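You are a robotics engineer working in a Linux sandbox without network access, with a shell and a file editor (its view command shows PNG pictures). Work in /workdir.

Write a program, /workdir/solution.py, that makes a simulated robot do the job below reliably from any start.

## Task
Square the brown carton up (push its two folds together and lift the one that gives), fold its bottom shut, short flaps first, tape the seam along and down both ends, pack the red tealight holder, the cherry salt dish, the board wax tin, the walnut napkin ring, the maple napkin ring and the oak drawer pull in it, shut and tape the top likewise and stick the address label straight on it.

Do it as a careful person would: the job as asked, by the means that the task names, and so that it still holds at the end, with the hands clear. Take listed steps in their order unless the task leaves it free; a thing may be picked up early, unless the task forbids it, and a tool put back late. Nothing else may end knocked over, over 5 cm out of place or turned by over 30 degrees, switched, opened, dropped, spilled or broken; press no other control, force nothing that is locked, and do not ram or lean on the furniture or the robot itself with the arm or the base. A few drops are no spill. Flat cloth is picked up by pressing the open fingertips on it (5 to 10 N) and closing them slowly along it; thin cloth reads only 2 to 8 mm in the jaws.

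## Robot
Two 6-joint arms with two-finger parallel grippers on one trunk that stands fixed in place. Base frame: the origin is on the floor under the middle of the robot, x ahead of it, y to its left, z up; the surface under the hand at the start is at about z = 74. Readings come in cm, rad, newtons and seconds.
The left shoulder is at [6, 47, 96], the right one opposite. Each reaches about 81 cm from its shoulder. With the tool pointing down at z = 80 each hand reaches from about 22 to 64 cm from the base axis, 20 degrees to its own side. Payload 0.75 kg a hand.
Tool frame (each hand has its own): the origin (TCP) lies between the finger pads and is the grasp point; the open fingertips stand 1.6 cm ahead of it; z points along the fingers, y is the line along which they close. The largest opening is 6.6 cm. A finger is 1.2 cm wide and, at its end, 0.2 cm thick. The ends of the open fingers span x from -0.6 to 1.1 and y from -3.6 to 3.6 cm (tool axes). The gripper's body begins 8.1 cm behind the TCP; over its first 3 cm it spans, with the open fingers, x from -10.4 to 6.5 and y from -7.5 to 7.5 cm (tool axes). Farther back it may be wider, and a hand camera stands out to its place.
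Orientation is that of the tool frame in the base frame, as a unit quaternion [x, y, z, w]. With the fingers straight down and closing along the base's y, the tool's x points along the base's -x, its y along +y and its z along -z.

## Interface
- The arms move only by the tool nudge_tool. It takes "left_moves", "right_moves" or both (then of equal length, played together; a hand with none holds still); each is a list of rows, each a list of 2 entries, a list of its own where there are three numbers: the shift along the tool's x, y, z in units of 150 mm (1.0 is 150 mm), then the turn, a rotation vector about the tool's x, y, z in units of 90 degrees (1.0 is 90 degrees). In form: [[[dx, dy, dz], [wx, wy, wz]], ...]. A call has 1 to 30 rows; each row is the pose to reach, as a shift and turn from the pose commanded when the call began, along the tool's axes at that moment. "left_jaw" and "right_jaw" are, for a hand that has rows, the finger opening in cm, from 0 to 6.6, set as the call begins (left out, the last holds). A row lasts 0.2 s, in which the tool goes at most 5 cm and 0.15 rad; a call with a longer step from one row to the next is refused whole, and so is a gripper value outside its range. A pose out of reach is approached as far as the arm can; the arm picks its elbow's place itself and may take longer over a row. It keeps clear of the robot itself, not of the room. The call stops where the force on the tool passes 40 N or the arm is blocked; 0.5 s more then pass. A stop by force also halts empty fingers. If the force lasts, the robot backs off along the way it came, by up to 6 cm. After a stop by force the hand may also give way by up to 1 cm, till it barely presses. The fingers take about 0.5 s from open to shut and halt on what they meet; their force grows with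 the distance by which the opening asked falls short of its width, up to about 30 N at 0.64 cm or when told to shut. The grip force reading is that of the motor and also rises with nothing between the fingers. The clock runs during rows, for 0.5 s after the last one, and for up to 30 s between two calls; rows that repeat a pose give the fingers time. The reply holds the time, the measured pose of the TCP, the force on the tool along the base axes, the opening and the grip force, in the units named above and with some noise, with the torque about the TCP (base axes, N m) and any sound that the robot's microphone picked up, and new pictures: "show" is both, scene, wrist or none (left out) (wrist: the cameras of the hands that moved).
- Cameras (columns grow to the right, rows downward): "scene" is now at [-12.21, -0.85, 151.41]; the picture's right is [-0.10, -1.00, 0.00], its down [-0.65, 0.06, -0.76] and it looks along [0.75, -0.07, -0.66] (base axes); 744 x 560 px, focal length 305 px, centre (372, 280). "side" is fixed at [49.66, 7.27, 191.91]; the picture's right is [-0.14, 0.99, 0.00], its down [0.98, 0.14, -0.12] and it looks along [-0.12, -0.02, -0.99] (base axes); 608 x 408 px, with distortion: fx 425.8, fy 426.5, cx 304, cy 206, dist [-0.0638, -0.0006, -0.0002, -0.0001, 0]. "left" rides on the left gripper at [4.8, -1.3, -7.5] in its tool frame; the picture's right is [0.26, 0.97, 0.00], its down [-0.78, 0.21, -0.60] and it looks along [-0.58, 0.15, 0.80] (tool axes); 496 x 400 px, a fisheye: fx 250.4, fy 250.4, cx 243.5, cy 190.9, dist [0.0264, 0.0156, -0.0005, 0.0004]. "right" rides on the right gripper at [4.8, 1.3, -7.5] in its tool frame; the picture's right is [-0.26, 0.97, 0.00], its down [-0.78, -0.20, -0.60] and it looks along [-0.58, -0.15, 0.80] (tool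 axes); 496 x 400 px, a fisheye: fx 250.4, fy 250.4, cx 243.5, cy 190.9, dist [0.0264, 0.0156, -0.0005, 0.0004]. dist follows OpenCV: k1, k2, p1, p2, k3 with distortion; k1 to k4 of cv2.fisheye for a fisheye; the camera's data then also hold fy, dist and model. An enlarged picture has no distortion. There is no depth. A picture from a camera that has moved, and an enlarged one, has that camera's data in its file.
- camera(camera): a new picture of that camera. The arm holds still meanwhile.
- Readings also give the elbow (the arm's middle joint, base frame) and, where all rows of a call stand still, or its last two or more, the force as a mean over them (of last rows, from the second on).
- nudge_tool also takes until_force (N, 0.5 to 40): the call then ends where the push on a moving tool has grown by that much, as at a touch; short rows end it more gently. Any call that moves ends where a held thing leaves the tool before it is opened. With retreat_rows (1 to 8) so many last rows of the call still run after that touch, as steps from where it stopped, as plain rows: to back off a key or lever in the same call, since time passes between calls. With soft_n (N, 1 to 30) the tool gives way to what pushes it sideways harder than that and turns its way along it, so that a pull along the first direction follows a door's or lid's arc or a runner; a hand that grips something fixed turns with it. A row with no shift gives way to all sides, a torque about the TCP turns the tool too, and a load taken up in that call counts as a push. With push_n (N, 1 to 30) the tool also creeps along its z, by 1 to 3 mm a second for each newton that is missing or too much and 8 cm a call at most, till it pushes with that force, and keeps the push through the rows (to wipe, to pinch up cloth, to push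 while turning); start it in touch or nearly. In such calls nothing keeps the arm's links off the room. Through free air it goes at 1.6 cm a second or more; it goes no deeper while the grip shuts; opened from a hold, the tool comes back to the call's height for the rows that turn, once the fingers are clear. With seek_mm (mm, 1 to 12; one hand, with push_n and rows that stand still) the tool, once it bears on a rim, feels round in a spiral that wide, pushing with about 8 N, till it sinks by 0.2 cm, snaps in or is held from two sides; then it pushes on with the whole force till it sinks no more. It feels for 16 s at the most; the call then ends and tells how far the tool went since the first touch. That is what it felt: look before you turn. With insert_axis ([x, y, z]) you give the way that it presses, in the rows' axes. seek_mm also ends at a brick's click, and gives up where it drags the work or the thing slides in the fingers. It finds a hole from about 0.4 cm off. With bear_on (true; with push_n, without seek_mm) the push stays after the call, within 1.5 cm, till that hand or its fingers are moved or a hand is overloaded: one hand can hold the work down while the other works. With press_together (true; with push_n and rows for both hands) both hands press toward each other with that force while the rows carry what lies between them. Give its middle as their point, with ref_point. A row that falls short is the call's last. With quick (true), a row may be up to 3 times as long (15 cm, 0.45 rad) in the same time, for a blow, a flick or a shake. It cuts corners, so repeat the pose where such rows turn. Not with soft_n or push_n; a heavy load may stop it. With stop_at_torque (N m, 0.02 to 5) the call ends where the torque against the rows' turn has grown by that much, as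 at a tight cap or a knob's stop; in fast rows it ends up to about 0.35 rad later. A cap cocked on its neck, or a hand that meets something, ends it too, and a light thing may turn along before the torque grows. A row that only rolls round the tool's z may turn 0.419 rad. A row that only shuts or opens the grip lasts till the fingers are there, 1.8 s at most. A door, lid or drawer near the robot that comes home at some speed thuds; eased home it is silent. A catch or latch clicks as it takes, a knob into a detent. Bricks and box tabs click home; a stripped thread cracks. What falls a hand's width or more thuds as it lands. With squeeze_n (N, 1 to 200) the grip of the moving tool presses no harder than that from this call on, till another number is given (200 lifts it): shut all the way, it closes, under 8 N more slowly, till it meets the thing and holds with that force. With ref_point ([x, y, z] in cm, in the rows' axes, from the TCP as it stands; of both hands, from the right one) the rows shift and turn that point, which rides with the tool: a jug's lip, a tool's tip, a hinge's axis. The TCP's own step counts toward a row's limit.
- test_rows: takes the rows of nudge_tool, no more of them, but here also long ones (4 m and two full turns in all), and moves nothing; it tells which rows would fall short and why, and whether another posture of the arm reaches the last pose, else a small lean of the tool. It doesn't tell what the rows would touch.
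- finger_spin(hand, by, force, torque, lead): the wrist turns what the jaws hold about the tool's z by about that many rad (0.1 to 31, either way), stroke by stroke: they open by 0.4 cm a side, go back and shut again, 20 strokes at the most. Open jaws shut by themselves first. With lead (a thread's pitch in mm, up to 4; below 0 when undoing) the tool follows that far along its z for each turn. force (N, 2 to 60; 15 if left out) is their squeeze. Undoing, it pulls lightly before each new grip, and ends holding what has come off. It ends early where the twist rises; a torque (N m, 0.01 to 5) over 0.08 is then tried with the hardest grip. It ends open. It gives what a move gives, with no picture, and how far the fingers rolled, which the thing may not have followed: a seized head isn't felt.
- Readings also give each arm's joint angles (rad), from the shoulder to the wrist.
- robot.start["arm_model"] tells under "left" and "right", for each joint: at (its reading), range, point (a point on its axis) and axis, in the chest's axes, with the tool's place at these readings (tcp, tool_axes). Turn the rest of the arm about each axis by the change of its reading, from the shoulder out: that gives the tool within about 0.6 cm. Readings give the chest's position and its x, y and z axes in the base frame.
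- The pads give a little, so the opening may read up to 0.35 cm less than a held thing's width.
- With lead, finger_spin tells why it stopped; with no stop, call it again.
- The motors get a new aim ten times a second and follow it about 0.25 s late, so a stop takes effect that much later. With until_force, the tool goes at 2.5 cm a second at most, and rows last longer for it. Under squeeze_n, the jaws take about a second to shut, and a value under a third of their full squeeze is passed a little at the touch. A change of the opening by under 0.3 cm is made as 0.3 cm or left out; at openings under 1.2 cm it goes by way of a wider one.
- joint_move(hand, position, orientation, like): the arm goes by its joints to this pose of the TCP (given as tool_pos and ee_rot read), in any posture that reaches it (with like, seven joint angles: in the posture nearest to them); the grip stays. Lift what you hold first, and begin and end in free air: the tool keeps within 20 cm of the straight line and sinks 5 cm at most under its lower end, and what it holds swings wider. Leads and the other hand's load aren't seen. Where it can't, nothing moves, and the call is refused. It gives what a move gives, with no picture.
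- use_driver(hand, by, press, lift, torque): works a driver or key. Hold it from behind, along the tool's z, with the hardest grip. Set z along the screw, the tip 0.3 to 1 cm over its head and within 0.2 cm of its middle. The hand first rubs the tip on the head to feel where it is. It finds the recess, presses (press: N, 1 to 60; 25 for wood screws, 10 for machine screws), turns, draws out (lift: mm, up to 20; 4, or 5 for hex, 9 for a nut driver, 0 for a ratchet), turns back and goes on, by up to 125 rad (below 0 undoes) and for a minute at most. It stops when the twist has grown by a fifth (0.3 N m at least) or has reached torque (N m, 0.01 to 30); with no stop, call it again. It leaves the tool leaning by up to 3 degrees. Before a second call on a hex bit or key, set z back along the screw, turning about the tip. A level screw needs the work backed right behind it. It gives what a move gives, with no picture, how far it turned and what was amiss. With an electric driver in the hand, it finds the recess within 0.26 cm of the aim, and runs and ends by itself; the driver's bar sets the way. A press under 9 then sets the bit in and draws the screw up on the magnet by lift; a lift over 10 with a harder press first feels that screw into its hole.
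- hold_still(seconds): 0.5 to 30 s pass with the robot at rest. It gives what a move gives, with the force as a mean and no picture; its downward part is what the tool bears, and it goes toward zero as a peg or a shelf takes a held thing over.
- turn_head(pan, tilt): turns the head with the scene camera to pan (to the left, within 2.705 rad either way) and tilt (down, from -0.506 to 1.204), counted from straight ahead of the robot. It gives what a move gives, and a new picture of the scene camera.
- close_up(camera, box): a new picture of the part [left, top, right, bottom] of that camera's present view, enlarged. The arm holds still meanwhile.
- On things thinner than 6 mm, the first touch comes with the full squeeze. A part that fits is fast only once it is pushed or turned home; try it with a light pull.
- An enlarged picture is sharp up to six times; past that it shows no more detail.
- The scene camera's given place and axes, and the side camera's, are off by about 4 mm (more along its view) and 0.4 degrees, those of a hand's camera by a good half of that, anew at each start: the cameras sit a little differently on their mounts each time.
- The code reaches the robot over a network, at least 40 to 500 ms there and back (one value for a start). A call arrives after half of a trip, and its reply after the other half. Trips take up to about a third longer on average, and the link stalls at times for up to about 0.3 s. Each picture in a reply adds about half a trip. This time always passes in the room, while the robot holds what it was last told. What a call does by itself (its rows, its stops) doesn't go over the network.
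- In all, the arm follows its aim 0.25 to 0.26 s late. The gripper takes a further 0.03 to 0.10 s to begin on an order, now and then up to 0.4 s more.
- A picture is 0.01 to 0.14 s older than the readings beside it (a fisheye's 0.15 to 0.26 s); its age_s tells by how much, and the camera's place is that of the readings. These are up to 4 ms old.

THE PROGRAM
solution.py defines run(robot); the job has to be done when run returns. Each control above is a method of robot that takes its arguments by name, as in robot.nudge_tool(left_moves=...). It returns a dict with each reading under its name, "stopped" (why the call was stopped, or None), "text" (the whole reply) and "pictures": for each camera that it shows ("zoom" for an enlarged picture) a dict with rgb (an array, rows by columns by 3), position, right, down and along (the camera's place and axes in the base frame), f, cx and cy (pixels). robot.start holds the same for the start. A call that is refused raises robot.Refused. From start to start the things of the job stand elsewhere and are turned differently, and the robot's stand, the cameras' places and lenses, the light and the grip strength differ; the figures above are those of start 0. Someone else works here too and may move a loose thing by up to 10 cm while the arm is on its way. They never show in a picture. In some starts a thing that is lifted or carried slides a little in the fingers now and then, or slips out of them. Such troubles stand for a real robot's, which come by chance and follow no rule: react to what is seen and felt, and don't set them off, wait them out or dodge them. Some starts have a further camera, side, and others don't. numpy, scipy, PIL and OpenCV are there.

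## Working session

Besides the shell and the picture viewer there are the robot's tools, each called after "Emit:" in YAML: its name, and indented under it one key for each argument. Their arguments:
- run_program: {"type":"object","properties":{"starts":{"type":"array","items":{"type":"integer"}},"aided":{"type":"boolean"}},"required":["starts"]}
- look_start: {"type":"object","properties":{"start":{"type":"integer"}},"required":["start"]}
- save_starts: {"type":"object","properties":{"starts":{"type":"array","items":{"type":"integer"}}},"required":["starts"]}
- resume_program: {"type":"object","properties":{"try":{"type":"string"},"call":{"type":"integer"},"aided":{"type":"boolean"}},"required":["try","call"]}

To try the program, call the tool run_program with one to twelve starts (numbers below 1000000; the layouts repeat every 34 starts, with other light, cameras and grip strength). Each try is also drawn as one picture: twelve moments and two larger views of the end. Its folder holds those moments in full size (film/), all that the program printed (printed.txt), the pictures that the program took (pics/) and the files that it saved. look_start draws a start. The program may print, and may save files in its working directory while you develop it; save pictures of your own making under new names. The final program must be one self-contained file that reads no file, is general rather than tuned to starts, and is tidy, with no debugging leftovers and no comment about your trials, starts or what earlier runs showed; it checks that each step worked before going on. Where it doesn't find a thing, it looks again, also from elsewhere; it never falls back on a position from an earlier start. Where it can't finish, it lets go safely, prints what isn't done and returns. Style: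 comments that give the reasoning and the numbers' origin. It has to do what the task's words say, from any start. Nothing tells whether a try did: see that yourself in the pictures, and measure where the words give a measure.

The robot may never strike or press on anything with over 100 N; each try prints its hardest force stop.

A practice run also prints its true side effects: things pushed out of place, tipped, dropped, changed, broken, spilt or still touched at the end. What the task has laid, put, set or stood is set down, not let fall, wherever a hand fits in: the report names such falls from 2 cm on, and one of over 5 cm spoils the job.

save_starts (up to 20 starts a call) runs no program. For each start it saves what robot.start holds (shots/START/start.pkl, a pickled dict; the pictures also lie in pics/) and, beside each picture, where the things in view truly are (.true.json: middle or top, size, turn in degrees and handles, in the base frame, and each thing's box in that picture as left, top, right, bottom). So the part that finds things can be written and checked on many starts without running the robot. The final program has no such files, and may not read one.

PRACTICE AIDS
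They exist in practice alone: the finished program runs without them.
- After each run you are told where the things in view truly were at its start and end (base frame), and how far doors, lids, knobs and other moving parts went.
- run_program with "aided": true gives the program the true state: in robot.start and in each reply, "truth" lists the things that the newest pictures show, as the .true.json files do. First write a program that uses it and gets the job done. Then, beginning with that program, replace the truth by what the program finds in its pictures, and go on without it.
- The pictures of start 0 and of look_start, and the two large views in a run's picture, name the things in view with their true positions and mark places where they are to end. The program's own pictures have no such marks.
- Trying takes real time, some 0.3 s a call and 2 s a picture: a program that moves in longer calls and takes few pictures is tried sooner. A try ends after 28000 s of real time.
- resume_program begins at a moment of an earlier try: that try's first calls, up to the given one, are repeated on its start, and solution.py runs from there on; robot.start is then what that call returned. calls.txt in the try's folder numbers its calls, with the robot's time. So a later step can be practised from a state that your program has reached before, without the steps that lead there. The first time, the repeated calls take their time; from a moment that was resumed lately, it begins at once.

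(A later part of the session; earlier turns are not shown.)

```bash
cd /workdir; ls dev/p; wc -l dev/p/*.py; cat dev/p/mk; cat dev/p/x2.py
```

```text
a_core.py
b_sight.py
c_things.py
d_bench.py
dev.py
e_square.py
f_turn.py
g_fold.py
h_gun.py
h_tape.py
i_pack.py
j_label.py
k_job.py
mk
x1.py
x2.py
x3.py
x4.py
x5.py
x6.py
x7.py
x8.py
x9.py
   414 dev/p/a_core.py
   165 dev/p/b_sight.py
   411 dev/p/c_things.py
   288 dev/p/d_bench.py
   155 dev/p/dev.py
   271 dev/p/e_square.py
   165 dev/p/f_turn.py
   139 dev/p/g_fold.py
   255 dev/p/h_gun.py
   270 dev/p/h_tape.py
   122 dev/p/i_pack.py
   121 dev/p/j_label.py
    66 dev/p/k_job.py
    25 dev/p/x1.py
     1 dev/p/x2.py
    29 dev/p/x3.py
    52 dev/p/x4.py
    34 dev/p/x5.py
    19 dev/p/x6.py
    31 dev/p/x7.py
     6 dev/p/x8.py
    19 dev/p/x9.py
  3058 total
#!/bin/bash
cd /workdir/dev/p; cat "$@" > /workdir/solution.py; date
def run(robot): drive(robot)
```

```bash
cd /workdir/dev/p; ./mk [a-w]_*.py dev.py x2.py; cp ../../runs/091_start30/places.txt ../fronts/30 2>&1; ls ../fronts | head -40; wc -l /workdir/solution.py
```

```text
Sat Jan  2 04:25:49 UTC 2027
0
1
10
11
12
13
15
17
19
2
21
22
24
26
27
28
29
3
30
31
4
5
7
8
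9
2843 /workdir/solution.py
```

Emit:
run_program:
  starts: [22,26,30,21,29,17,1,5,9,12,7,10]
  aided: true

```text
start 22: the program ran to its end; ended at 1072 s after 429 calls; force stops 0; side effects: none; picture: runs/092_start22/film.png
truly, at the start (base frame, cm): brown carton middle [47.3, 7.7, 74.2], turned -91.0 degrees; red tealight holder middle [63.8, 46.1, 76.9], turned -79.0 degrees; brown carton inside top [42.8, 7.8, 82.3], turned -91.0 degrees; cherry salt dish middle [48.4, 34.2, 76.7], turned -79.0 degrees; board wax tin middle [65.5, 37.5, 76.3], turned -79.0 degrees; walnut napkin ring middle [46.7, 42.9, 76.7], turned -79.0 degrees; maple napkin ring middle [56.9, 35.8, 76.7], turned -79.0 degrees; oak drawer pull middle [55.3, 44.5, 76.9], turned -79.0 degrees; address label middle [66.2, -49.6, 81.5], turned -79.0 degrees; brown carton back bottom flap middle [37.9, -8.1, 75.1], turned to 0.0 degrees (shut 90.0, open 0.0); brown carton back wall middle [47.1, -8.3, 75.1], turned to 178.0 degrees (shut 90.0, open 0.0); brown carton front bottom flap middle [38.1, 7.8, 74.2], turned to 0.0 degrees (shut 90.0, open 0.0); brown carton left bottom flap middle [38.6, 10.9, 74.8], turned to 0.0 degrees (shut 90.0, open 0.0); brown carton left wall middle [47.3, 10.7, 74.8], turned to 2.0 degrees (shut 90.0, open 0.0); brown carton back top flap middle [56.2, -8.4, 75.1], turned to 0.0 degrees (shut 90.0, open 0.0); order board middle [56.1, 40.2, 74.6], turned -79.0 degrees
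truly, at the end (base frame, cm): brown carton middle [35.4, -9.7, 79.2], turned 151.0 degrees; red tealight holder middle [41.0, 1.9, 76.2], turned -116.0 degrees; brown carton inside top [39.4, -2.6, 74.8], turned 151.0 degrees; cherry salt dish middle [38.4, -6.2, 76.0], turned -74.0 degrees; board wax tin middle [34.7, 4.1, 75.9], turned 11.0 degrees; walnut napkin ring middle [48.6, -3.8, 76.2], turned -69.0 degrees; maple napkin ring middle [45.3, -9.8, 76.2], turned -71.0 degrees; oak drawer pull middle [30.0, -1.0, 76.5], turned -74.0 degrees; address label middle [37.0, -6.2, 84.5], turned 64.0 degrees; order board middle [56.1, 40.2, 74.6], turned -79.0 degrees; brown carton front top flap middle [37.4, -6.2, 84.3], turned to 90.2 degrees (shut 90.0, open 0.0)
truly, parts that move: brown carton back bottom flap turns from 90 (shut) to 0 (open) degrees: 0 at the start, -5.6 to 90.5 on the way, 90 at the end; brown carton back wall turns from 90 (shut) to 0 (open) degrees: 178 at the start, 45 to 178 on the way, 90.2 at the end; brown carton front bottom flap turns from 90 (shut) to 0 (open) degrees: 0 at the start, -5 to 90.5 on the way, 90 at the end; brown carton left bottom flap turns from 90 (shut) to 0 (open) degrees: 0 at the start, 0 to 149.3 on the way, 89.7 at the end; brown carton left wall turns from 90 (shut) to 0 (open) degrees: 2 at the start, 2 to 135 on the way, 89.8 at the end; brown carton back top flap turns from 90 (shut) to 0 (open) degrees: 0 at the start, -85.1 to 90.3 on the way, 90.2 at the end; brown carton left top flap turns from 90 (shut) to 0 (open) degrees: 0 at the start, 0 to 140.9 on the way, 89.9 at the end; brown carton front top flap turns from 90 (shut) to 0 (open) degrees: 0 at the start, -86.8 to 90.3 on the way, 90.2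 at the end
The carton is packed, taped and labelled.

start 26: the program ran to its end; ended at 1482 s after 629 calls; force stops 0; side effects: none; picture: runs/092_start26/film.png
truly, at the start (base frame, cm): brown carton middle [47.0, 4.2, 74.2], turned -84.0 degrees; red tealight holder middle [51.6, 27.1, 76.9], turned 100.0 degrees; brown carton inside top [42.5, 3.7, 82.3], turned -84.0 degrees; cherry salt dish middle [67.2, 38.7, 76.7], turned 100.0 degrees; board wax tin middle [50.1, 35.8, 76.3], turned 100.0 degrees; walnut napkin ring middle [68.7, 30.0, 76.7], turned 100.0 degrees; maple napkin ring middle [58.7, 37.2, 76.7], turned 100.0 degrees; oak drawer pull middle [60.1, 28.6, 76.9], turned 100.0 degrees; address label middle [55.6, -47.8, 81.5], turned -76.0 degrees; order board middle [59.4, 32.9, 74.6], turned 100.0 degrees; brown carton back bottom flap middle [39.7, -12.7, 75.1], turned to 0.0 degrees (shut 90.0, open 0.0); brown carton front bottom flap middle [37.9, 3.2, 74.2], turned to 0.0 degrees (shut 90.0, open 0.0); brown carton left bottom flap middle [38.0, 6.2, 74.8], turned to 0.0 degrees (shut 90.0, open 0.0); brown carton left wall middle [46.6, 7.2, 74.8], turned to 2.0 degrees (shut 90.0, open 0.0); brown carton back wall middle [48.8, -11.7, 75.1], turned to 178.0 degrees (shut 90.0, open 0.0); brown carton left top flap middle [55.3, 8.2, 74.8], turned to 0.0 degrees (shut 90.0, open 0.0)
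truly, at the end (base frame, cm): brown carton middle [37.1, -8.5, 80.0], turned 151.0 degrees; red tealight holder middle [42.2, 2.6, 76.4], turned 68.0 degrees; brown carton inside top [41.0, -1.5, 75.2], turned 151.0 degrees; cherry salt dish middle [41.1, -5.2, 76.5], turned 101.0 degrees; board wax tin middle [36.6, 5.1, 76.1], turned 103.0 degrees; walnut napkin ring middle [50.6, -2.1, 76.4], turned 105.0 degrees; maple napkin ring middle [47.3, -7.9, 76.8], turned 102.0 degrees; oak drawer pull middle [31.9, 0.4, 77.0], turned -166.0 degrees; address label middle [39.4, -4.7, 85.1], turned 63.0 degrees; red tape gun middle [51.7, -28.2, 76.9], turned -7.0 degrees; label feeder middle [58.8, -47.0, 77.7], turned -76.0 degrees
truly, parts that move: brown carton back bottom flap turns from 90 (shut) to 0 (open) degrees: 0 at the start, -5.6 to 90.3 on the way, 87.2 at the end; brown carton front bottom flap turns from 90 (shut) to 0 (open) degrees: 0 at the start, -2.4 to 90.3 on the way, 87.2 at the end; brown carton left bottom flap turns from 90 (shut) to 0 (open) degrees: 0 at the start, 0 to 152.2 on the way, 89.5 at the end; brown carton left wall turns from 90 (shut) to 0 (open) degrees: 2 at the start, 2 to 135 on the way, 90.1 at the end; brown carton back wall turns from 90 (shut) to 0 (open) degrees: 178 at the start, 45 to 178 on the way, 89.9 at the end; brown carton left top flap turns from 90 (shut) to 0 (open) degrees: 0 at the start, 0 to 141.1 on the way, 89.9 at the end; brown carton front top flap turns from 90 (shut) to 0 (open) degrees: 0 at the start, -96.2 to 90.5 on the way, 90.2 at the end; brown carton right bottom flap turns from 90 (shut) to 0 (open) degrees: -0 at the start, -0 to 140.4 on the way, 89.5 at the end
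Trouble with shutting and taping its bottom: tape is missing on the seam.
Trouble with shutting and taping its bottom: tape is missing on the seam.
Trouble with shutting and taping its bottom: tape is missing on the seam.
The carton is packed, taped and labelled.

start 30: the program ran to its end; ended at 854 s after 414 calls; force stops 0; side effects: none; picture: runs/092_start30/film.png
truly, at the start (base frame, cm): brown carton middle [48.2, 3.4, 74.2], turned -97.0 degrees; red tealight holder middle [65.7, 28.9, 76.9], turned -152.0 degrees; brown carton inside top [43.8, 3.9, 82.3], turned -97.0 degrees; cherry salt dish middle [49.8, 40.3, 76.7], turned -152.0 degrees; board wax tin middle [57.9, 24.9, 76.3], turned -152.0 degrees; walnut napkin ring middle [57.6, 44.3, 76.7], turned -152.0 degrees; maple napkin ring middle [53.9, 32.6, 76.7], turned -152.0 degrees; oak drawer pull middle [61.6, 36.6, 76.9], turned -152.0 degrees; address label middle [63.9, -50.0, 81.5], turned -99.0 degrees; brown carton back bottom flap middle [37.2, -11.3, 75.1], turned to 0.0 degrees (shut 90.0, open 0.0); brown carton back wall middle [46.2, -12.5, 75.1], turned to 178.0 degrees (shut 90.0, open 0.0); brown carton front bottom flap middle [39.2, 4.5, 74.2], turned to 0.0 degrees (shut 90.0, open 0.0); brown carton left bottom flap middle [39.9, 7.5, 74.8], turned to 0.0 degrees (shut 90.0, open 0.0); order board middle [57.8, 34.6, 74.6], turned -152.0 degrees; brown carton left wall middle [48.6, 6.4, 74.8], turned to 2.0 degrees (shut 90.0, open 0.0); brown carton back top flap middle [55.3, -13.6, 75.1], turned to 0.0 degrees (shut 90.0, open 0.0)
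truly, at the end (base frame, cm): brown carton middle [35.7, -0.9, 80.0], turned 122.0 degrees; red tealight holder middle [44.7, 10.1, 76.5], turned -148.0 degrees; brown carton inside top [42.4, 3.3, 75.2], turned 122.0 degrees; cherry salt dish middle [41.9, 1.0, 76.4], turned 177.0 degrees; board wax tin middle [40.1, 9.3, 77.8], turned -76.0 degrees; walnut napkin ring middle [51.1, -1.3, 76.4], turned 172.0 degrees; maple napkin ring middle [45.3, -5.0, 76.7], turned 174.0 degrees; oak drawer pull middle [35.0, 6.7, 77.1], turned -94.0 degrees; address label middle [63.9, -50.0, 81.5], turned -99.0 degrees; red tape gun middle [50.8, -34.1, 76.9], turned -2.0 degrees; brown carton right wall middle [36.7, 13.1, 79.6], turned to 88.8 degrees (shut 90.0, open 0.0); brown carton right top flap middle [39.0, 10.0, 85.5], turned to 72.6 degrees (shut 90.0, open 0.0)
truly, parts that move: brown carton back bottom flap turns from 90 (shut) to 0 (open) degrees: 0 at the start, -7.2 to 90.3 on the way, 87.2 at the end; brown carton back wall turns from 90 (shut) to 0 (open) degrees: 178 at the start, 45 to 178 on the way, 91.2 at the end; brown carton front bottom flap turns from 90 (shut) to 0 (open) degrees: 0 at the start, -3.2 to 90.3 on the way, 87.1 at the end; brown carton left bottom flap turns from 90 (shut) to 0 (open) degrees: 0 at the start, 0 to 151 on the way, 89.6 at the end; brown carton left wall turns from 90 (shut) to 0 (open) degrees: 2 at the start, 2 to 135 on the way, 88.8 at the end; brown carton back top flap turns from 90 (shut) to 0 (open) degrees: 0 at the start, -79.9 to 5.3 on the way, -8.2 at the end; brown carton left top flap turns from 90 (shut) to 0 (open) degrees: 0 at the start, 0 to 140.8 on the way, 85.4 at the end; brown carton front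 top flap turns from 90 (shut) to 0 (open) degrees: 0 at the start, -97.3 to 12.7 on the way, -2.9 at the end
Trouble with shutting and taping its top: a short flap has stayed up.
Trouble with shutting and taping its top: a short flap has stayed up.
Trouble with shutting and taping its top: stopped in row 6 (left hand): the arm was blocked (hand on something outside); the commanded pose is now the measured one.
Trouble with shutting and taping its top: stopped in row 3 (left hand): the arm was blocked (hand on something outside); the commanded pose is now the measured one.
Not done: shutting and taping its top; putting the tape gun back; sticking the label on.

start 21: the program ran to its end; ended at 986 s after 419 calls; force stops 0; side effects: none; picture: runs/092_start21/film.png
truly, at the start (base frame, cm): brown carton middle [38.0, -4.9, 74.2], turned -64.0 degrees; red tealight holder middle [66.1, 24.7, 76.9], turned -108.0 degrees; brown carton inside top [34.0, -6.9, 82.3], turned -64.0 degrees; cherry salt dish middle [46.9, 21.7, 76.7], turned -108.0 degrees; board wax tin middle [63.4, 16.3, 76.3], turned -108.0 degrees; walnut napkin ring middle [49.6, 30.1, 76.7], turned -108.0 degrees; maple napkin ring middle [55.1, 19.0, 76.7], turned -108.0 degrees; oak drawer pull middle [57.9, 27.4, 76.9], turned -108.0 degrees; address label middle [43.0, -56.5, 81.5], turned -94.0 degrees; brown carton left bottom flap middle [28.8, -6.1, 74.8], turned to 0.0 degrees (shut 90.0, open 0.0); brown carton front bottom flap middle [29.8, -9.0, 74.2], turned to 0.0 degrees (shut 90.0, open 0.0); brown carton left wall middle [36.6, -2.2, 74.8], turned to 2.0 degrees (shut 90.0, open 0.0); order board middle [56.5, 23.2, 74.6], turned -108.0 degrees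; brown carton back bottom flap middle [36.9, -23.3, 75.1], turned to 0.0 degrees (shut 90.0, open 0.0); brown carton back wall middle [45.0, -19.3, 75.1], turned to 178.0 degrees (shut 90.0, open 0.0); brown carton left top flap middle [44.5, 1.6, 74.8], turned to 0.0 degrees (shut 90.0, open 0.0)
truly, at the end (base frame, cm): brown carton middle [31.4, -8.2, 79.2], turned 151.0 degrees; red tealight holder middle [37.6, 3.5, 76.2], turned -117.0 degrees; brown carton inside top [35.4, -1.1, 74.8], turned 151.0 degrees; cherry salt dish middle [34.6, -5.0, 76.0], turned -108.0 degrees; board wax tin middle [30.7, 5.4, 75.9], turned 41.0 degrees; walnut napkin ring middle [44.7, -2.3, 76.2], turned -104.0 degrees; maple napkin ring middle [41.4, -8.2, 76.2], turned -117.0 degrees; oak drawer pull middle [26.0, 0.4, 76.5], turned -25.0 degrees; address label middle [33.2, -4.6, 84.5], turned 64.0 degrees; red tape gun middle [42.0, -38.6, 76.9], turned 1.0 degrees; label feeder middle [46.3, -56.8, 77.7], turned -94.0 degrees; brown carton front top flap middle [33.4, -4.7, 84.3], turned to 90.2 degrees (shut 90.0, open 0.0)
truly, parts that move: brown carton left bottom flap turns from 90 (shut) to 0 (open) degrees: 0 at the start, 0 to 152.3 on the way, 89.7 at the end; brown carton front bottom flap turns from 90 (shut) to 0 (open) degrees: 0 at the start, -2.7 to 90.5 on the way, 90 at the end; brown carton left wall turns from 90 (shut) to 0 (open) degrees: 2 at the start, 2 to 135 on the way, 90.5 at the end; brown carton back bottom flap turns from 90 (shut) to 0 (open) degrees: 0 at the start, -6.2 to 90.5 on the way, 90 at the end; brown carton back wall turns from 90 (shut) to 0 (open) degrees: 178 at the start, 45 to 178 on the way, 89.5 at the end; brown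 carton left top flap turns from 90 (shut) to 0 (open) degrees: 0 at the start, 0 to 140.5 on the way, 89.9 at the end; brown carton front top flap turns from 90 (shut) to 0 (open) degrees: 0 at the start, -86.3 to 90.3 on the way, 90.2 at the end; brown carton back top flap turns from 90 (shut) to 0 (open) degrees: 0 at the start, -86.8 to 90.3 on the way, 90.2 at the end
The carton is packed, taped and labelled.

start 29: the program ran to its end; ended at 922 s after 431 calls; force stops 0; side effects: none; picture: runs/092_start29/film.png
truly, at the start (base frame, cm): brown carton middle [42.1, -6.0, 74.2], turned -94.0 degrees; red tealight holder middle [46.5, 29.6, 76.9], turned 4.0 degrees; brown carton inside top [37.6, -5.6, 82.3], turned -94.0 degrees; cherry salt dish middle [56.5, 12.8, 76.7], turned 4.0 degrees; board wax tin middle [55.3, 30.2, 76.3], turned 4.0 degrees; walnut napkin ring middle [47.7, 12.2, 76.7], turned 4.0 degrees; maple napkin ring middle [55.9, 21.5, 76.7], turned 4.0 degrees; oak drawer pull middle [47.1, 20.9, 76.9], turned 4.0 degrees; address label middle [54.9, -59.1, 81.5], turned -98.0 degrees; brown carton back bottom flap middle [31.7, -21.2, 75.1], turned to 0.0 degrees (shut 90.0, open 0.0); brown carton front bottom flap middle [33.0, -5.3, 74.2], turned to 0.0 degrees (shut 90.0, open 0.0); brown carton left bottom flap middle [33.6, -2.3, 74.8], turned to 0.0 degrees (shut 90.0, open 0.0); brown carton back wall middle [40.8, -21.9, 75.1], turned to 178.0 degrees (shut 90.0, open 0.0); brown carton left wall middle [42.3, -3.0, 74.8], turned to 2.0 degrees (shut 90.0, open 0.0); brown carton back top flap middle [50.0, -22.6, 75.1], turned to 0.0 degrees (shut 90.0, open 0.0); brown carton front top flap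 middle [51.2, -6.7, 74.2], turned to 0.0 degrees (shut 90.0, open 0.0)
truly, at the end (base frame, cm): brown carton middle [33.0, -6.8, 79.2], turned 149.0 degrees; red tealight holder middle [39.2, 4.6, 76.2], turned -30.0 degrees; brown carton inside top [37.2, 0.2, 74.8], turned 149.0 degrees; cherry salt dish middle [35.4, -3.8, 75.8], turned 52.0 degrees; board wax tin middle [32.8, 6.6, 75.9], turned 43.0 degrees; walnut napkin ring middle [46.4, -1.1, 76.2], turned 95.0 degrees; maple napkin ring middle [42.9, -7.1, 76.2], turned -16.0 degrees; oak drawer pull middle [27.7, 1.9, 76.5], turned -46.0 degrees; address label middle [35.0, -3.2, 84.5], turned 59.0 degrees; red tape gun middle [43.5, -41.8, 76.9], turned -11.0 degrees
truly, parts that move: brown carton back bottom flap turns from 90 (shut) to 0 (open) degrees: 0 at the start, -5.9 to 90.4 on the way, 90 at the end; brown carton front bottom flap turns from 90 (shut) to 0 (open) degrees: 0 at the start, -3.4 to 90.3 on the way, 90 at the end; brown carton left bottom flap turns from 90 (shut) to 0 (open) degrees: 0 at the start, 0 to 151 on the way, 89.7 at the end; brown carton back wall turns from 90 (shut) to 0 (open) degrees: 178 at the start, 45 to 178 on the way, 90.6 at the end; brown carton left wall turns from 90 (shut) to 0 (open) degrees: 2 at the start, 2 to 135 on the way, 89.4 at the end; brown carton back top flap turns from 90 (shut) to 0 (open) degrees: 0 at the start, -86.4 to 90.3 on the way, 90.2 at the end; brown carton front top flap turns from 90 (shut) to 0 (open) degrees: 0 at the start, -87.2 to 90.3 on the way, 90.2 at the end; brown carton left top flap turns from 90 (shut) to 0 (open) degrees: 0 at the start, 0 to 140.6 on the way, 90 at the end
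The carton is packed, taped and labelled.

start 17: the program ran to its end; ended at 967 s after 433 calls; force stops 0; side effects: none; picture: runs/092_start17/film.png
truly, at the start (base frame, cm): brown carton middle [43.3, 11.4, 74.2], turned -79.0 degrees; red tealight holder middle [50.3, 50.2, 76.9], turned -37.0 degrees; brown carton inside top [38.9, 10.5, 82.3], turned -79.0 degrees; cherry salt dish middle [46.7, 31.0, 76.7], turned -37.0 degrees; board wax tin middle [57.3, 44.8, 76.3], turned -37.0 degrees; walnut napkin ring middle [39.7, 36.4, 76.7], turned -37.0 degrees; maple napkin ring middle [52.0, 37.9, 76.7], turned -37.0 degrees; oak drawer pull middle [45.0, 43.3, 76.9], turned -37.0 degrees; address label middle [42.5, -42.5, 81.5], turned -108.0 degrees; order board middle [48.5, 40.6, 74.6], turned -37.0 degrees; brown carton back bottom flap middle [37.5, -6.1, 75.1], turned to 0.0 degrees (shut 90.0, open 0.0); brown carton front bottom flap middle [34.4, 9.6, 74.2], turned to 0.0 degrees (shut 90.0, open 0.0); brown carton left bottom flap middle [34.2, 12.7, 74.8], turned to 0.0 degrees (shut 90.0, open 0.0); brown carton left wall middle [42.7, 14.4, 74.8], turned to 2.0 degrees (shut 90.0, open 0.0); brown carton left top flap middle [51.3, 16.1, 74.8], turned to 0.0 degrees (shut 90.0, open 0.0); brown carton back wall middle [46.4, -4.3, 75.1], turned to 178.0 degrees (shut 90.0, open 0.0)
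truly, at the end (base frame, cm): brown carton middle [33.3, -6.0, 79.2], turned 153.0 degrees; red tealight holder middle [38.4, 5.9, 76.2], turned -22.0 degrees; brown carton inside top [37.0, 1.3, 74.8], turned 153.0 degrees; cherry salt dish middle [35.9, -2.9, 76.0], turned -35.0 degrees; board wax tin middle [32.0, 7.6, 75.9], turned -25.0 degrees; walnut napkin ring middle [46.2, 0.7, 76.2], turned -11.0 degrees; maple napkin ring middle [43.3, -5.5, 76.2], turned -40.0 degrees; oak drawer pull middle [27.4, 2.3, 76.5], turned -36.0 degrees; address label middle [35.1, -2.4, 84.5], turned 64.0 degrees; label feeder middle [45.6, -43.6, 77.7], turned -108.0 degrees; order board middle [48.5, 40.7, 74.6], turned -37.0 degrees; red tape gun middle [41.4, -22.2, 76.9], turned -11.0 degrees; brown carton right top flap middle [30.6, 4.6, 83.9], turned to 89.9 degrees (shut 90.0, open 0.0); brown carton right wall middle [26.9, 6.4, 79.2], turned to 89.1 degrees (shut 90.0, open 0.0)
truly, parts that move: brown carton back bottom flap turns from 90 (shut) to 0 (open) degrees: 0 at the start, -6.2 to 90.4 on the way, 90 at the end; brown carton front bottom flap turns from 90 (shut) to 0 (open) degrees: 0 at the start, -3.6 to 90.3 on the way, 90 at the end; brown carton left bottom flap turns from 90 (shut) to 0 (open) degrees: 0 at the start, 0 to 148.9 on the way, 89.7 at the end; brown carton left wall turns from 90 (shut) to 0 (open) degrees: 2 at the start, 2 to 135 on the way, 89.1 at the end; brown carton left top flap turns from 90 (shut) to 0 (open) degrees: 0 at the start, 0 to 141.3 on the way, 89.9 at the end; brown carton back wall turns from 90 (shut) to 0 (open) degrees: 178 at the start, 45 to 178 on the way, 90.9 at the end; brown carton front top flap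 turns from 90 (shut) to 0 (open) degrees: 0 at the start, -95.8 to 90.3 on the way, 90.2 at the end; brown carton right bottom flap turns from 90 (shut) to 0 (open) degrees: -0 at the start, -0 to 157.6 on the way, 89.8 at the end
The carton is packed, taped and labelled.

start 1: the program ran to its end; ended at 1028 s after 431 calls; force stops 0; side effects: none; picture: runs/092_start1/film.png
truly, at the start (base frame, cm): brown carton middle [46.4, 7.9, 74.2], turned -90.0 degrees; red tealight holder middle [68.3, 32.9, 76.9], turned -138.0 degrees; brown carton inside top [42.0, 7.8, 82.3], turned -90.0 degrees; cherry salt dish middle [50.1, 39.9, 76.7], turned -138.0 degrees; board wax tin middle [61.8, 27.0, 76.3], turned -138.0 degrees; walnut napkin ring middle [56.6, 45.8, 76.7], turned -138.0 degrees; maple napkin ring middle [55.9, 33.4, 76.7], turned -138.0 degrees; oak drawer pull middle [62.5, 39.4, 76.9], turned -138.0 degrees; address label middle [51.2, -45.9, 81.5], turned -92.0 degrees; brown carton back bottom flap middle [37.4, -8.2, 75.1], turned to 0.0 degrees (shut 90.0, open 0.0); brown carton front bottom flap middle [37.3, 7.8, 74.2], turned to 0.0 degrees (shut 90.0, open 0.0); brown carton left bottom flap middle [37.7, 10.8, 74.8], turned to 0.0 degrees (shut 90.0, open 0.0); brown carton back wall middle [46.5, -8.1, 75.1], turned to 178.0 degrees (shut 90.0, open 0.0); brown carton left wall middle [46.4, 10.9, 74.8], turned to 2.0 degrees (shut 90.0, open 0.0); order board middle [59.2, 36.4, 74.6], turned -138.0 degrees; brown carton back top flap middle [55.6, -8.1, 75.1], turned to 0.0 degrees (shut 90.0, open 0.0)
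truly, at the end (base frame, cm): brown carton middle [32.6, -8.7, 79.2], turned 151.0 degrees; red tealight holder middle [37.9, 2.9, 76.3], turned -116.0 degrees; brown carton inside top [36.5, -1.5, 74.8], turned 151.0 degrees; cherry salt dish middle [35.6, -5.5, 76.0], turned -134.0 degrees; board wax tin middle [32.0, 4.8, 75.9], turned -36.0 degrees; walnut napkin ring middle [45.9, -2.8, 76.2], turned -135.0 degrees; maple napkin ring middle [42.5, -8.8, 76.2], turned -134.0 degrees; oak drawer pull middle [27.2, -0.1, 76.5], turned -72.0 degrees; address label middle [34.5, -5.0, 84.5], turned 61.0 degrees; label feeder middle [54.5, -46.0, 77.7], turned -92.0 degrees; red tape gun middle [49.5, -27.4, 76.9], turned -2.0 degrees; brown carton front top flap middle [34.6, -5.1, 84.3], turned to 90.2 degrees (shut 90.0, open 0.0)
truly, parts that move: brown carton back bottom flap turns from 90 (shut) to 0 (open) degrees: 0 at the start, -5.3 to 90.4 on the way, 90 at the end; brown carton front bottom flap turns from 90 (shut) to 0 (open) degrees: 0 at the start, -4 to 90.4 on the way, 90 at the end; brown carton left bottom flap turns from 90 (shut) to 0 (open) degrees: 0 at the start, 0 to 153.9 on the way, 89.7 at the end; brown carton back wall turns from 90 (shut) to 0 (open) degrees: 178 at the start, 45 to 178 on the way, 89.5 at the end; brown carton left wall turns from 90 (shut) to 0 (open) degrees: 2 at the start, 2 to 135 on the way, 90.5 at the end; brown carton back top flap turns from 90 (shut) to 0 (open) degrees: 0 at the start, -85.6 to 90.3 on the way, 90.2 at the end; brown carton left top flap turns from 90 (shut) to 0 (open) degrees: 0 at the start, 0 to 141.3 on the way, 89.9 at the end; brown carton front top flap turns from 90 (shut)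 to 0 (open) degrees: 0 at the start, -87 to 90.3 on the way, 90.2 at the end
Trouble with packing the cherry salt dish: stopped in row 5 (left hand): the held thing left the tool; the commanded pose is now the measured one.
Trouble with packing the maple napkin ring: stopped in row 5 (left hand): the held thing left the tool; the commanded pose is now the measured one.
The carton is packed, taped and labelled.

start 5: the program ran to its end; ended at 1037 s after 404 calls; force stops 0; side effects: none; picture: runs/092_start5/film.png
truly, at the start (base frame, cm): brown carton middle [42.3, 10.5, 74.2], turned -74.0 degrees; red tealight holder middle [46.3, 31.6, 76.9], turned 86.0 degrees; brown carton inside top [38.0, 9.3, 82.3], turned -74.0 degrees; cherry salt dish middle [64.3, 39.1, 76.7], turned 86.0 degrees; board wax tin middle [47.0, 40.4, 76.3], turned 86.0 degrees; walnut napkin ring middle [63.6, 30.3, 76.7], turned 86.0 degrees; maple napkin ring middle [55.6, 39.7, 76.7], turned 86.0 degrees; oak drawer pull middle [55.0, 31.0, 76.9], turned 86.0 degrees; address label middle [51.6, -45.1, 81.5], turned -105.0 degrees; brown carton back bottom flap middle [38.0, -7.4, 75.1], turned to 0.0 degrees (shut 90.0, open 0.0); brown carton front bottom flap middle [33.6, 8.0, 74.2], turned to 0.0 degrees (shut 90.0, open 0.0); brown carton left wall middle [41.5, 13.4, 74.8], turned to 2.0 degrees (shut 90.0, open 0.0); brown carton left bottom flap middle [33.1, 11.0, 74.8], turned to 0.0 degrees (shut 90.0, open 0.0); brown carton left top flap middle [49.9, 15.9, 74.8], turned to 0.0 degrees (shut 90.0, open 0.0); order board middle [55.3, 35.3, 74.6], turned 86.0 degrees; brown carton back wall middle [46.8, -4.8, 75.1], turned to 178.0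 degrees (shut 90.0, open 0.0)
truly, at the end (base frame, cm): brown carton middle [33.2, -7.2, 79.2], turned 151.0 degrees; red tealight holder middle [38.6, 4.4, 76.2], turned 66.0 degrees; brown carton inside top [37.2, 0.0, 74.8], turned 151.0 degrees; cherry salt dish middle [35.8, -4.3, 76.0], turned 89.0 degrees; board wax tin middle [32.5, 6.3, 75.9], turned 87.0 degrees; walnut napkin ring middle [46.4, -1.0, 76.2], turned 86.0 degrees; maple napkin ring middle [43.2, -7.0, 76.2], turned 89.0 degrees; oak drawer pull middle [27.6, 1.2, 76.5], turned 138.0 degrees; address label middle [35.2, -3.5, 84.5], turned 61.0 degrees; label feeder middle [54.8, -45.9, 77.7], turned -105.0 degrees; order board middle [55.3, 35.3, 74.6], turned 86.0 degrees; red tape gun middle [51.5, -27.2, 76.9], turned -4.0 degrees
truly, parts that move: brown carton back bottom flap turns from 90 (shut) to 0 (open) degrees: 0 at the start, -5.7 to 90.4 on the way, 90 at the end; brown carton front bottom flap turns from 90 (shut) to 0 (open) degrees: 0 at the start, -6 to 90.3 on the way, 90 at the end; brown carton left wall turns from 90 (shut) to 0 (open) degrees: 2 at the start, 2 to 135 on the way, 89.5 at the end; brown carton left bottom flap turns from 90 (shut) to 0 (open) degrees: 0 at the start, 0 to 151.3 on the way, 89.7 at the end; brown carton left top flap turns from 90 (shut) to 0 (open) degrees: 0 at the start, 0 to 140.5 on the way, 90 at the end; brown carton back wall turns from 90 (shut) to 0 (open) degrees: 178 at the start, 45 to 178 on the way, 90.5 at the end; brown carton front top flap turns from 90 (shut) to 0 (open) degrees: 0 at the start, -87.2 to 90.3 on the way, 90.2 at the end; brown carton right bottom flap turns from 90 (shut) to 0 (open) degrees: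 -0 at the start, -0 to 155.8 on the way, 89.7 at the end
The carton is packed, taped and labelled.

start 9: the program ran to its end; ended at 938 s after 406 calls; force stops 0; side effects: none; picture: runs/092_start9/film.png
truly, at the start (base frame, cm): brown carton middle [42.8, 8.9, 74.2], turned -101.0 degrees; red tealight holder middle [50.5, 34.1, 76.9], turned 100.0 degrees; brown carton inside top [38.4, 9.8, 82.3], turned -101.0 degrees; cherry salt dish middle [66.1, 45.8, 76.7], turned 100.0 degrees; board wax tin middle [48.9, 42.8, 76.3], turned 100.0 degrees; walnut napkin ring middle [67.6, 37.1, 76.7], turned 100.0 degrees; maple napkin ring middle [57.5, 44.3, 76.7], turned 100.0 degrees; oak drawer pull middle [59.0, 35.6, 76.9], turned 100.0 degrees; address label middle [57.6, -47.2, 81.5], turned -80.0 degrees; brown carton back bottom flap middle [30.7, -5.0, 75.1], turned to 0.0 degrees (shut 90.0, open 0.0); brown carton back wall middle [39.6, -6.8, 75.1], turned to 178.0 degrees (shut 90.0, open 0.0); brown carton front bottom flap middle [33.8, 10.7, 74.2], turned to 0.0 degrees (shut 90.0, open 0.0); brown carton left bottom flap middle [34.8, 13.6, 74.8], turned to 0.0 degrees (shut 90.0, open 0.0); brown carton left wall middle [43.4, 11.9, 74.8], turned to 2.0 degrees (shut 90.0, open 0.0); brown carton back top flap middle [48.6, -8.6, 75.1], turned to 0.0 degrees (shut 90.0, open 0.0); brown carton front top flap middle [51.8, 7.1, 74.2], turned to 0.0 degrees (shut 90.0, open 0.0)
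truly, at the end (base frame, cm): brown carton middle [33.2, -7.1, 79.2], turned 150.0 degrees; red tealight holder middle [38.3, 3.7, 76.2], turned 61.0 degrees; brown carton inside top [37.3, 0.0, 74.8], turned 150.0 degrees; cherry salt dish middle [36.3, -4.0, 76.0], turned 100.0 degrees; board wax tin middle [32.8, 6.5, 75.9], turned 99.0 degrees; walnut napkin ring middle [46.5, -1.3, 76.2], turned 132.0 degrees; maple napkin ring middle [43.1, -7.1, 76.2], turned 99.0 degrees; oak drawer pull middle [27.9, 1.6, 76.5], turned 159.0 degrees; address label middle [35.1, -3.4, 84.5], turned 60.0 degrees; red tape gun middle [49.5, -29.8, 76.9], turned -5.0 degrees; order board middle [58.3, 39.9, 74.6], turned 100.0 degrees; label feeder middle [60.8, -46.7, 77.7], turned -80.0 degrees
truly, parts that move: brown carton back bottom flap turns from 90 (shut) to 0 (open) degrees: 0 at the start, -5.7 to 90.4 on the way, 90 at the end; brown carton back wall turns from 90 (shut) to 0 (open) degrees: 178 at the start, 45 to 178 on the way, 90.6 at the end; brown carton front bottom flap turns from 90 (shut) to 0 (open) degrees: 0 at the start, -4.7 to 90.3 on the way, 90 at the end; brown carton left bottom flap turns from 90 (shut) to 0 (open) degrees: 0 at the start, 0 to 149.3 on the way, 89.7 at the end; brown carton left wall turns from 90 (shut) to 0 (open) degrees: 2 at the start, 2 to 135 on the way, 89.4 at the end; brown carton back top flap turns from 90 (shut) to 0 (open) degrees: 0 at the start, -87.3 to 90.3 on the way, 90.2 at the end; brown carton front top flap turns from 90 (shut) to 0 (open) degrees: 0 at the start, -86.9 to 90.3 on the way, 90.2 at the end; brown carton left top flap turns from 90 (shut) to 0 (open) degrees: 0 at the start, 0 to 140.8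 on the way, 90 at the end
The carton is packed, taped and labelled.

start 12: the program ran to its end; ended at 1255 s after 496 calls; force stops 0; side effects: none; picture: runs/092_start12/film.png
truly, at the start (base frame, cm): brown carton middle [47.0, -4.0, 74.2], turned -90.0 degrees; red tealight holder middle [63.2, 30.4, 76.9], turned -114.0 degrees; brown carton inside top [42.5, -4.0, 82.3], turned -90.0 degrees; cherry salt dish middle [43.8, 29.4, 76.7], turned -114.0 degrees; board wax tin middle [59.7, 22.4, 76.3], turned -114.0 degrees; walnut napkin ring middle [47.3, 37.4, 76.7], turned -114.0 degrees; maple napkin ring middle [51.7, 25.9, 76.7], turned -114.0 degrees; oak drawer pull middle [55.3, 33.9, 76.9], turned -114.0 degrees; address label middle [54.7, -56.0, 81.5], turned -90.0 degrees; brown carton left bottom flap middle [38.3, -1.0, 74.8], turned to 0.0 degrees (shut 90.0, open 0.0); brown carton front bottom flap middle [37.9, -4.0, 74.2], turned to 0.0 degrees (shut 90.0, open 0.0); brown carton back bottom flap middle [37.9, -20.0, 75.1], turned to 0.0 degrees (shut 90.0, open 0.0); brown carton left wall middle [47.0, -1.0, 74.8], turned to 2.0 degrees (shut 90.0, open 0.0); order board middle [53.5, 29.9, 74.6], turned -114.0 degrees; brown carton back wall middle [47.0, -20.0, 75.1], turned to 178.0 degrees (shut 90.0, open 0.0); brown carton left top flap middle [55.7, -1.0, 74.8], turned to 0.0 degrees (shut 90.0, open 0.0)
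truly, at the end (base frame, cm): brown carton middle [34.0, -8.2, 79.2], turned 157.0 degrees; red tealight holder middle [38.6, 4.0, 76.2], turned -108.0 degrees; brown carton inside top [37.2, -0.7, 74.8], turned 157.0 degrees; cherry salt dish middle [36.3, -3.9, 75.8], turned -101.0 degrees; board wax tin middle [31.9, 5.2, 75.9], turned 9.0 degrees; walnut napkin ring middle [46.5, -0.7, 76.2], turned -99.0 degrees; maple napkin ring middle [43.9, -7.1, 76.2], turned -98.0 degrees; oak drawer pull middle [27.6, -0.3, 76.5], turned -72.0 degrees; address label middle [35.2, -4.9, 84.5], turned 70.0 degrees; red tape gun middle [48.2, -41.9, 76.9], turned 0.0 degrees; order board middle [53.5, 29.9, 74.6], turned -114.0 degrees; label feeder middle [58.0, -56.0, 77.7], turned -90.0 degrees
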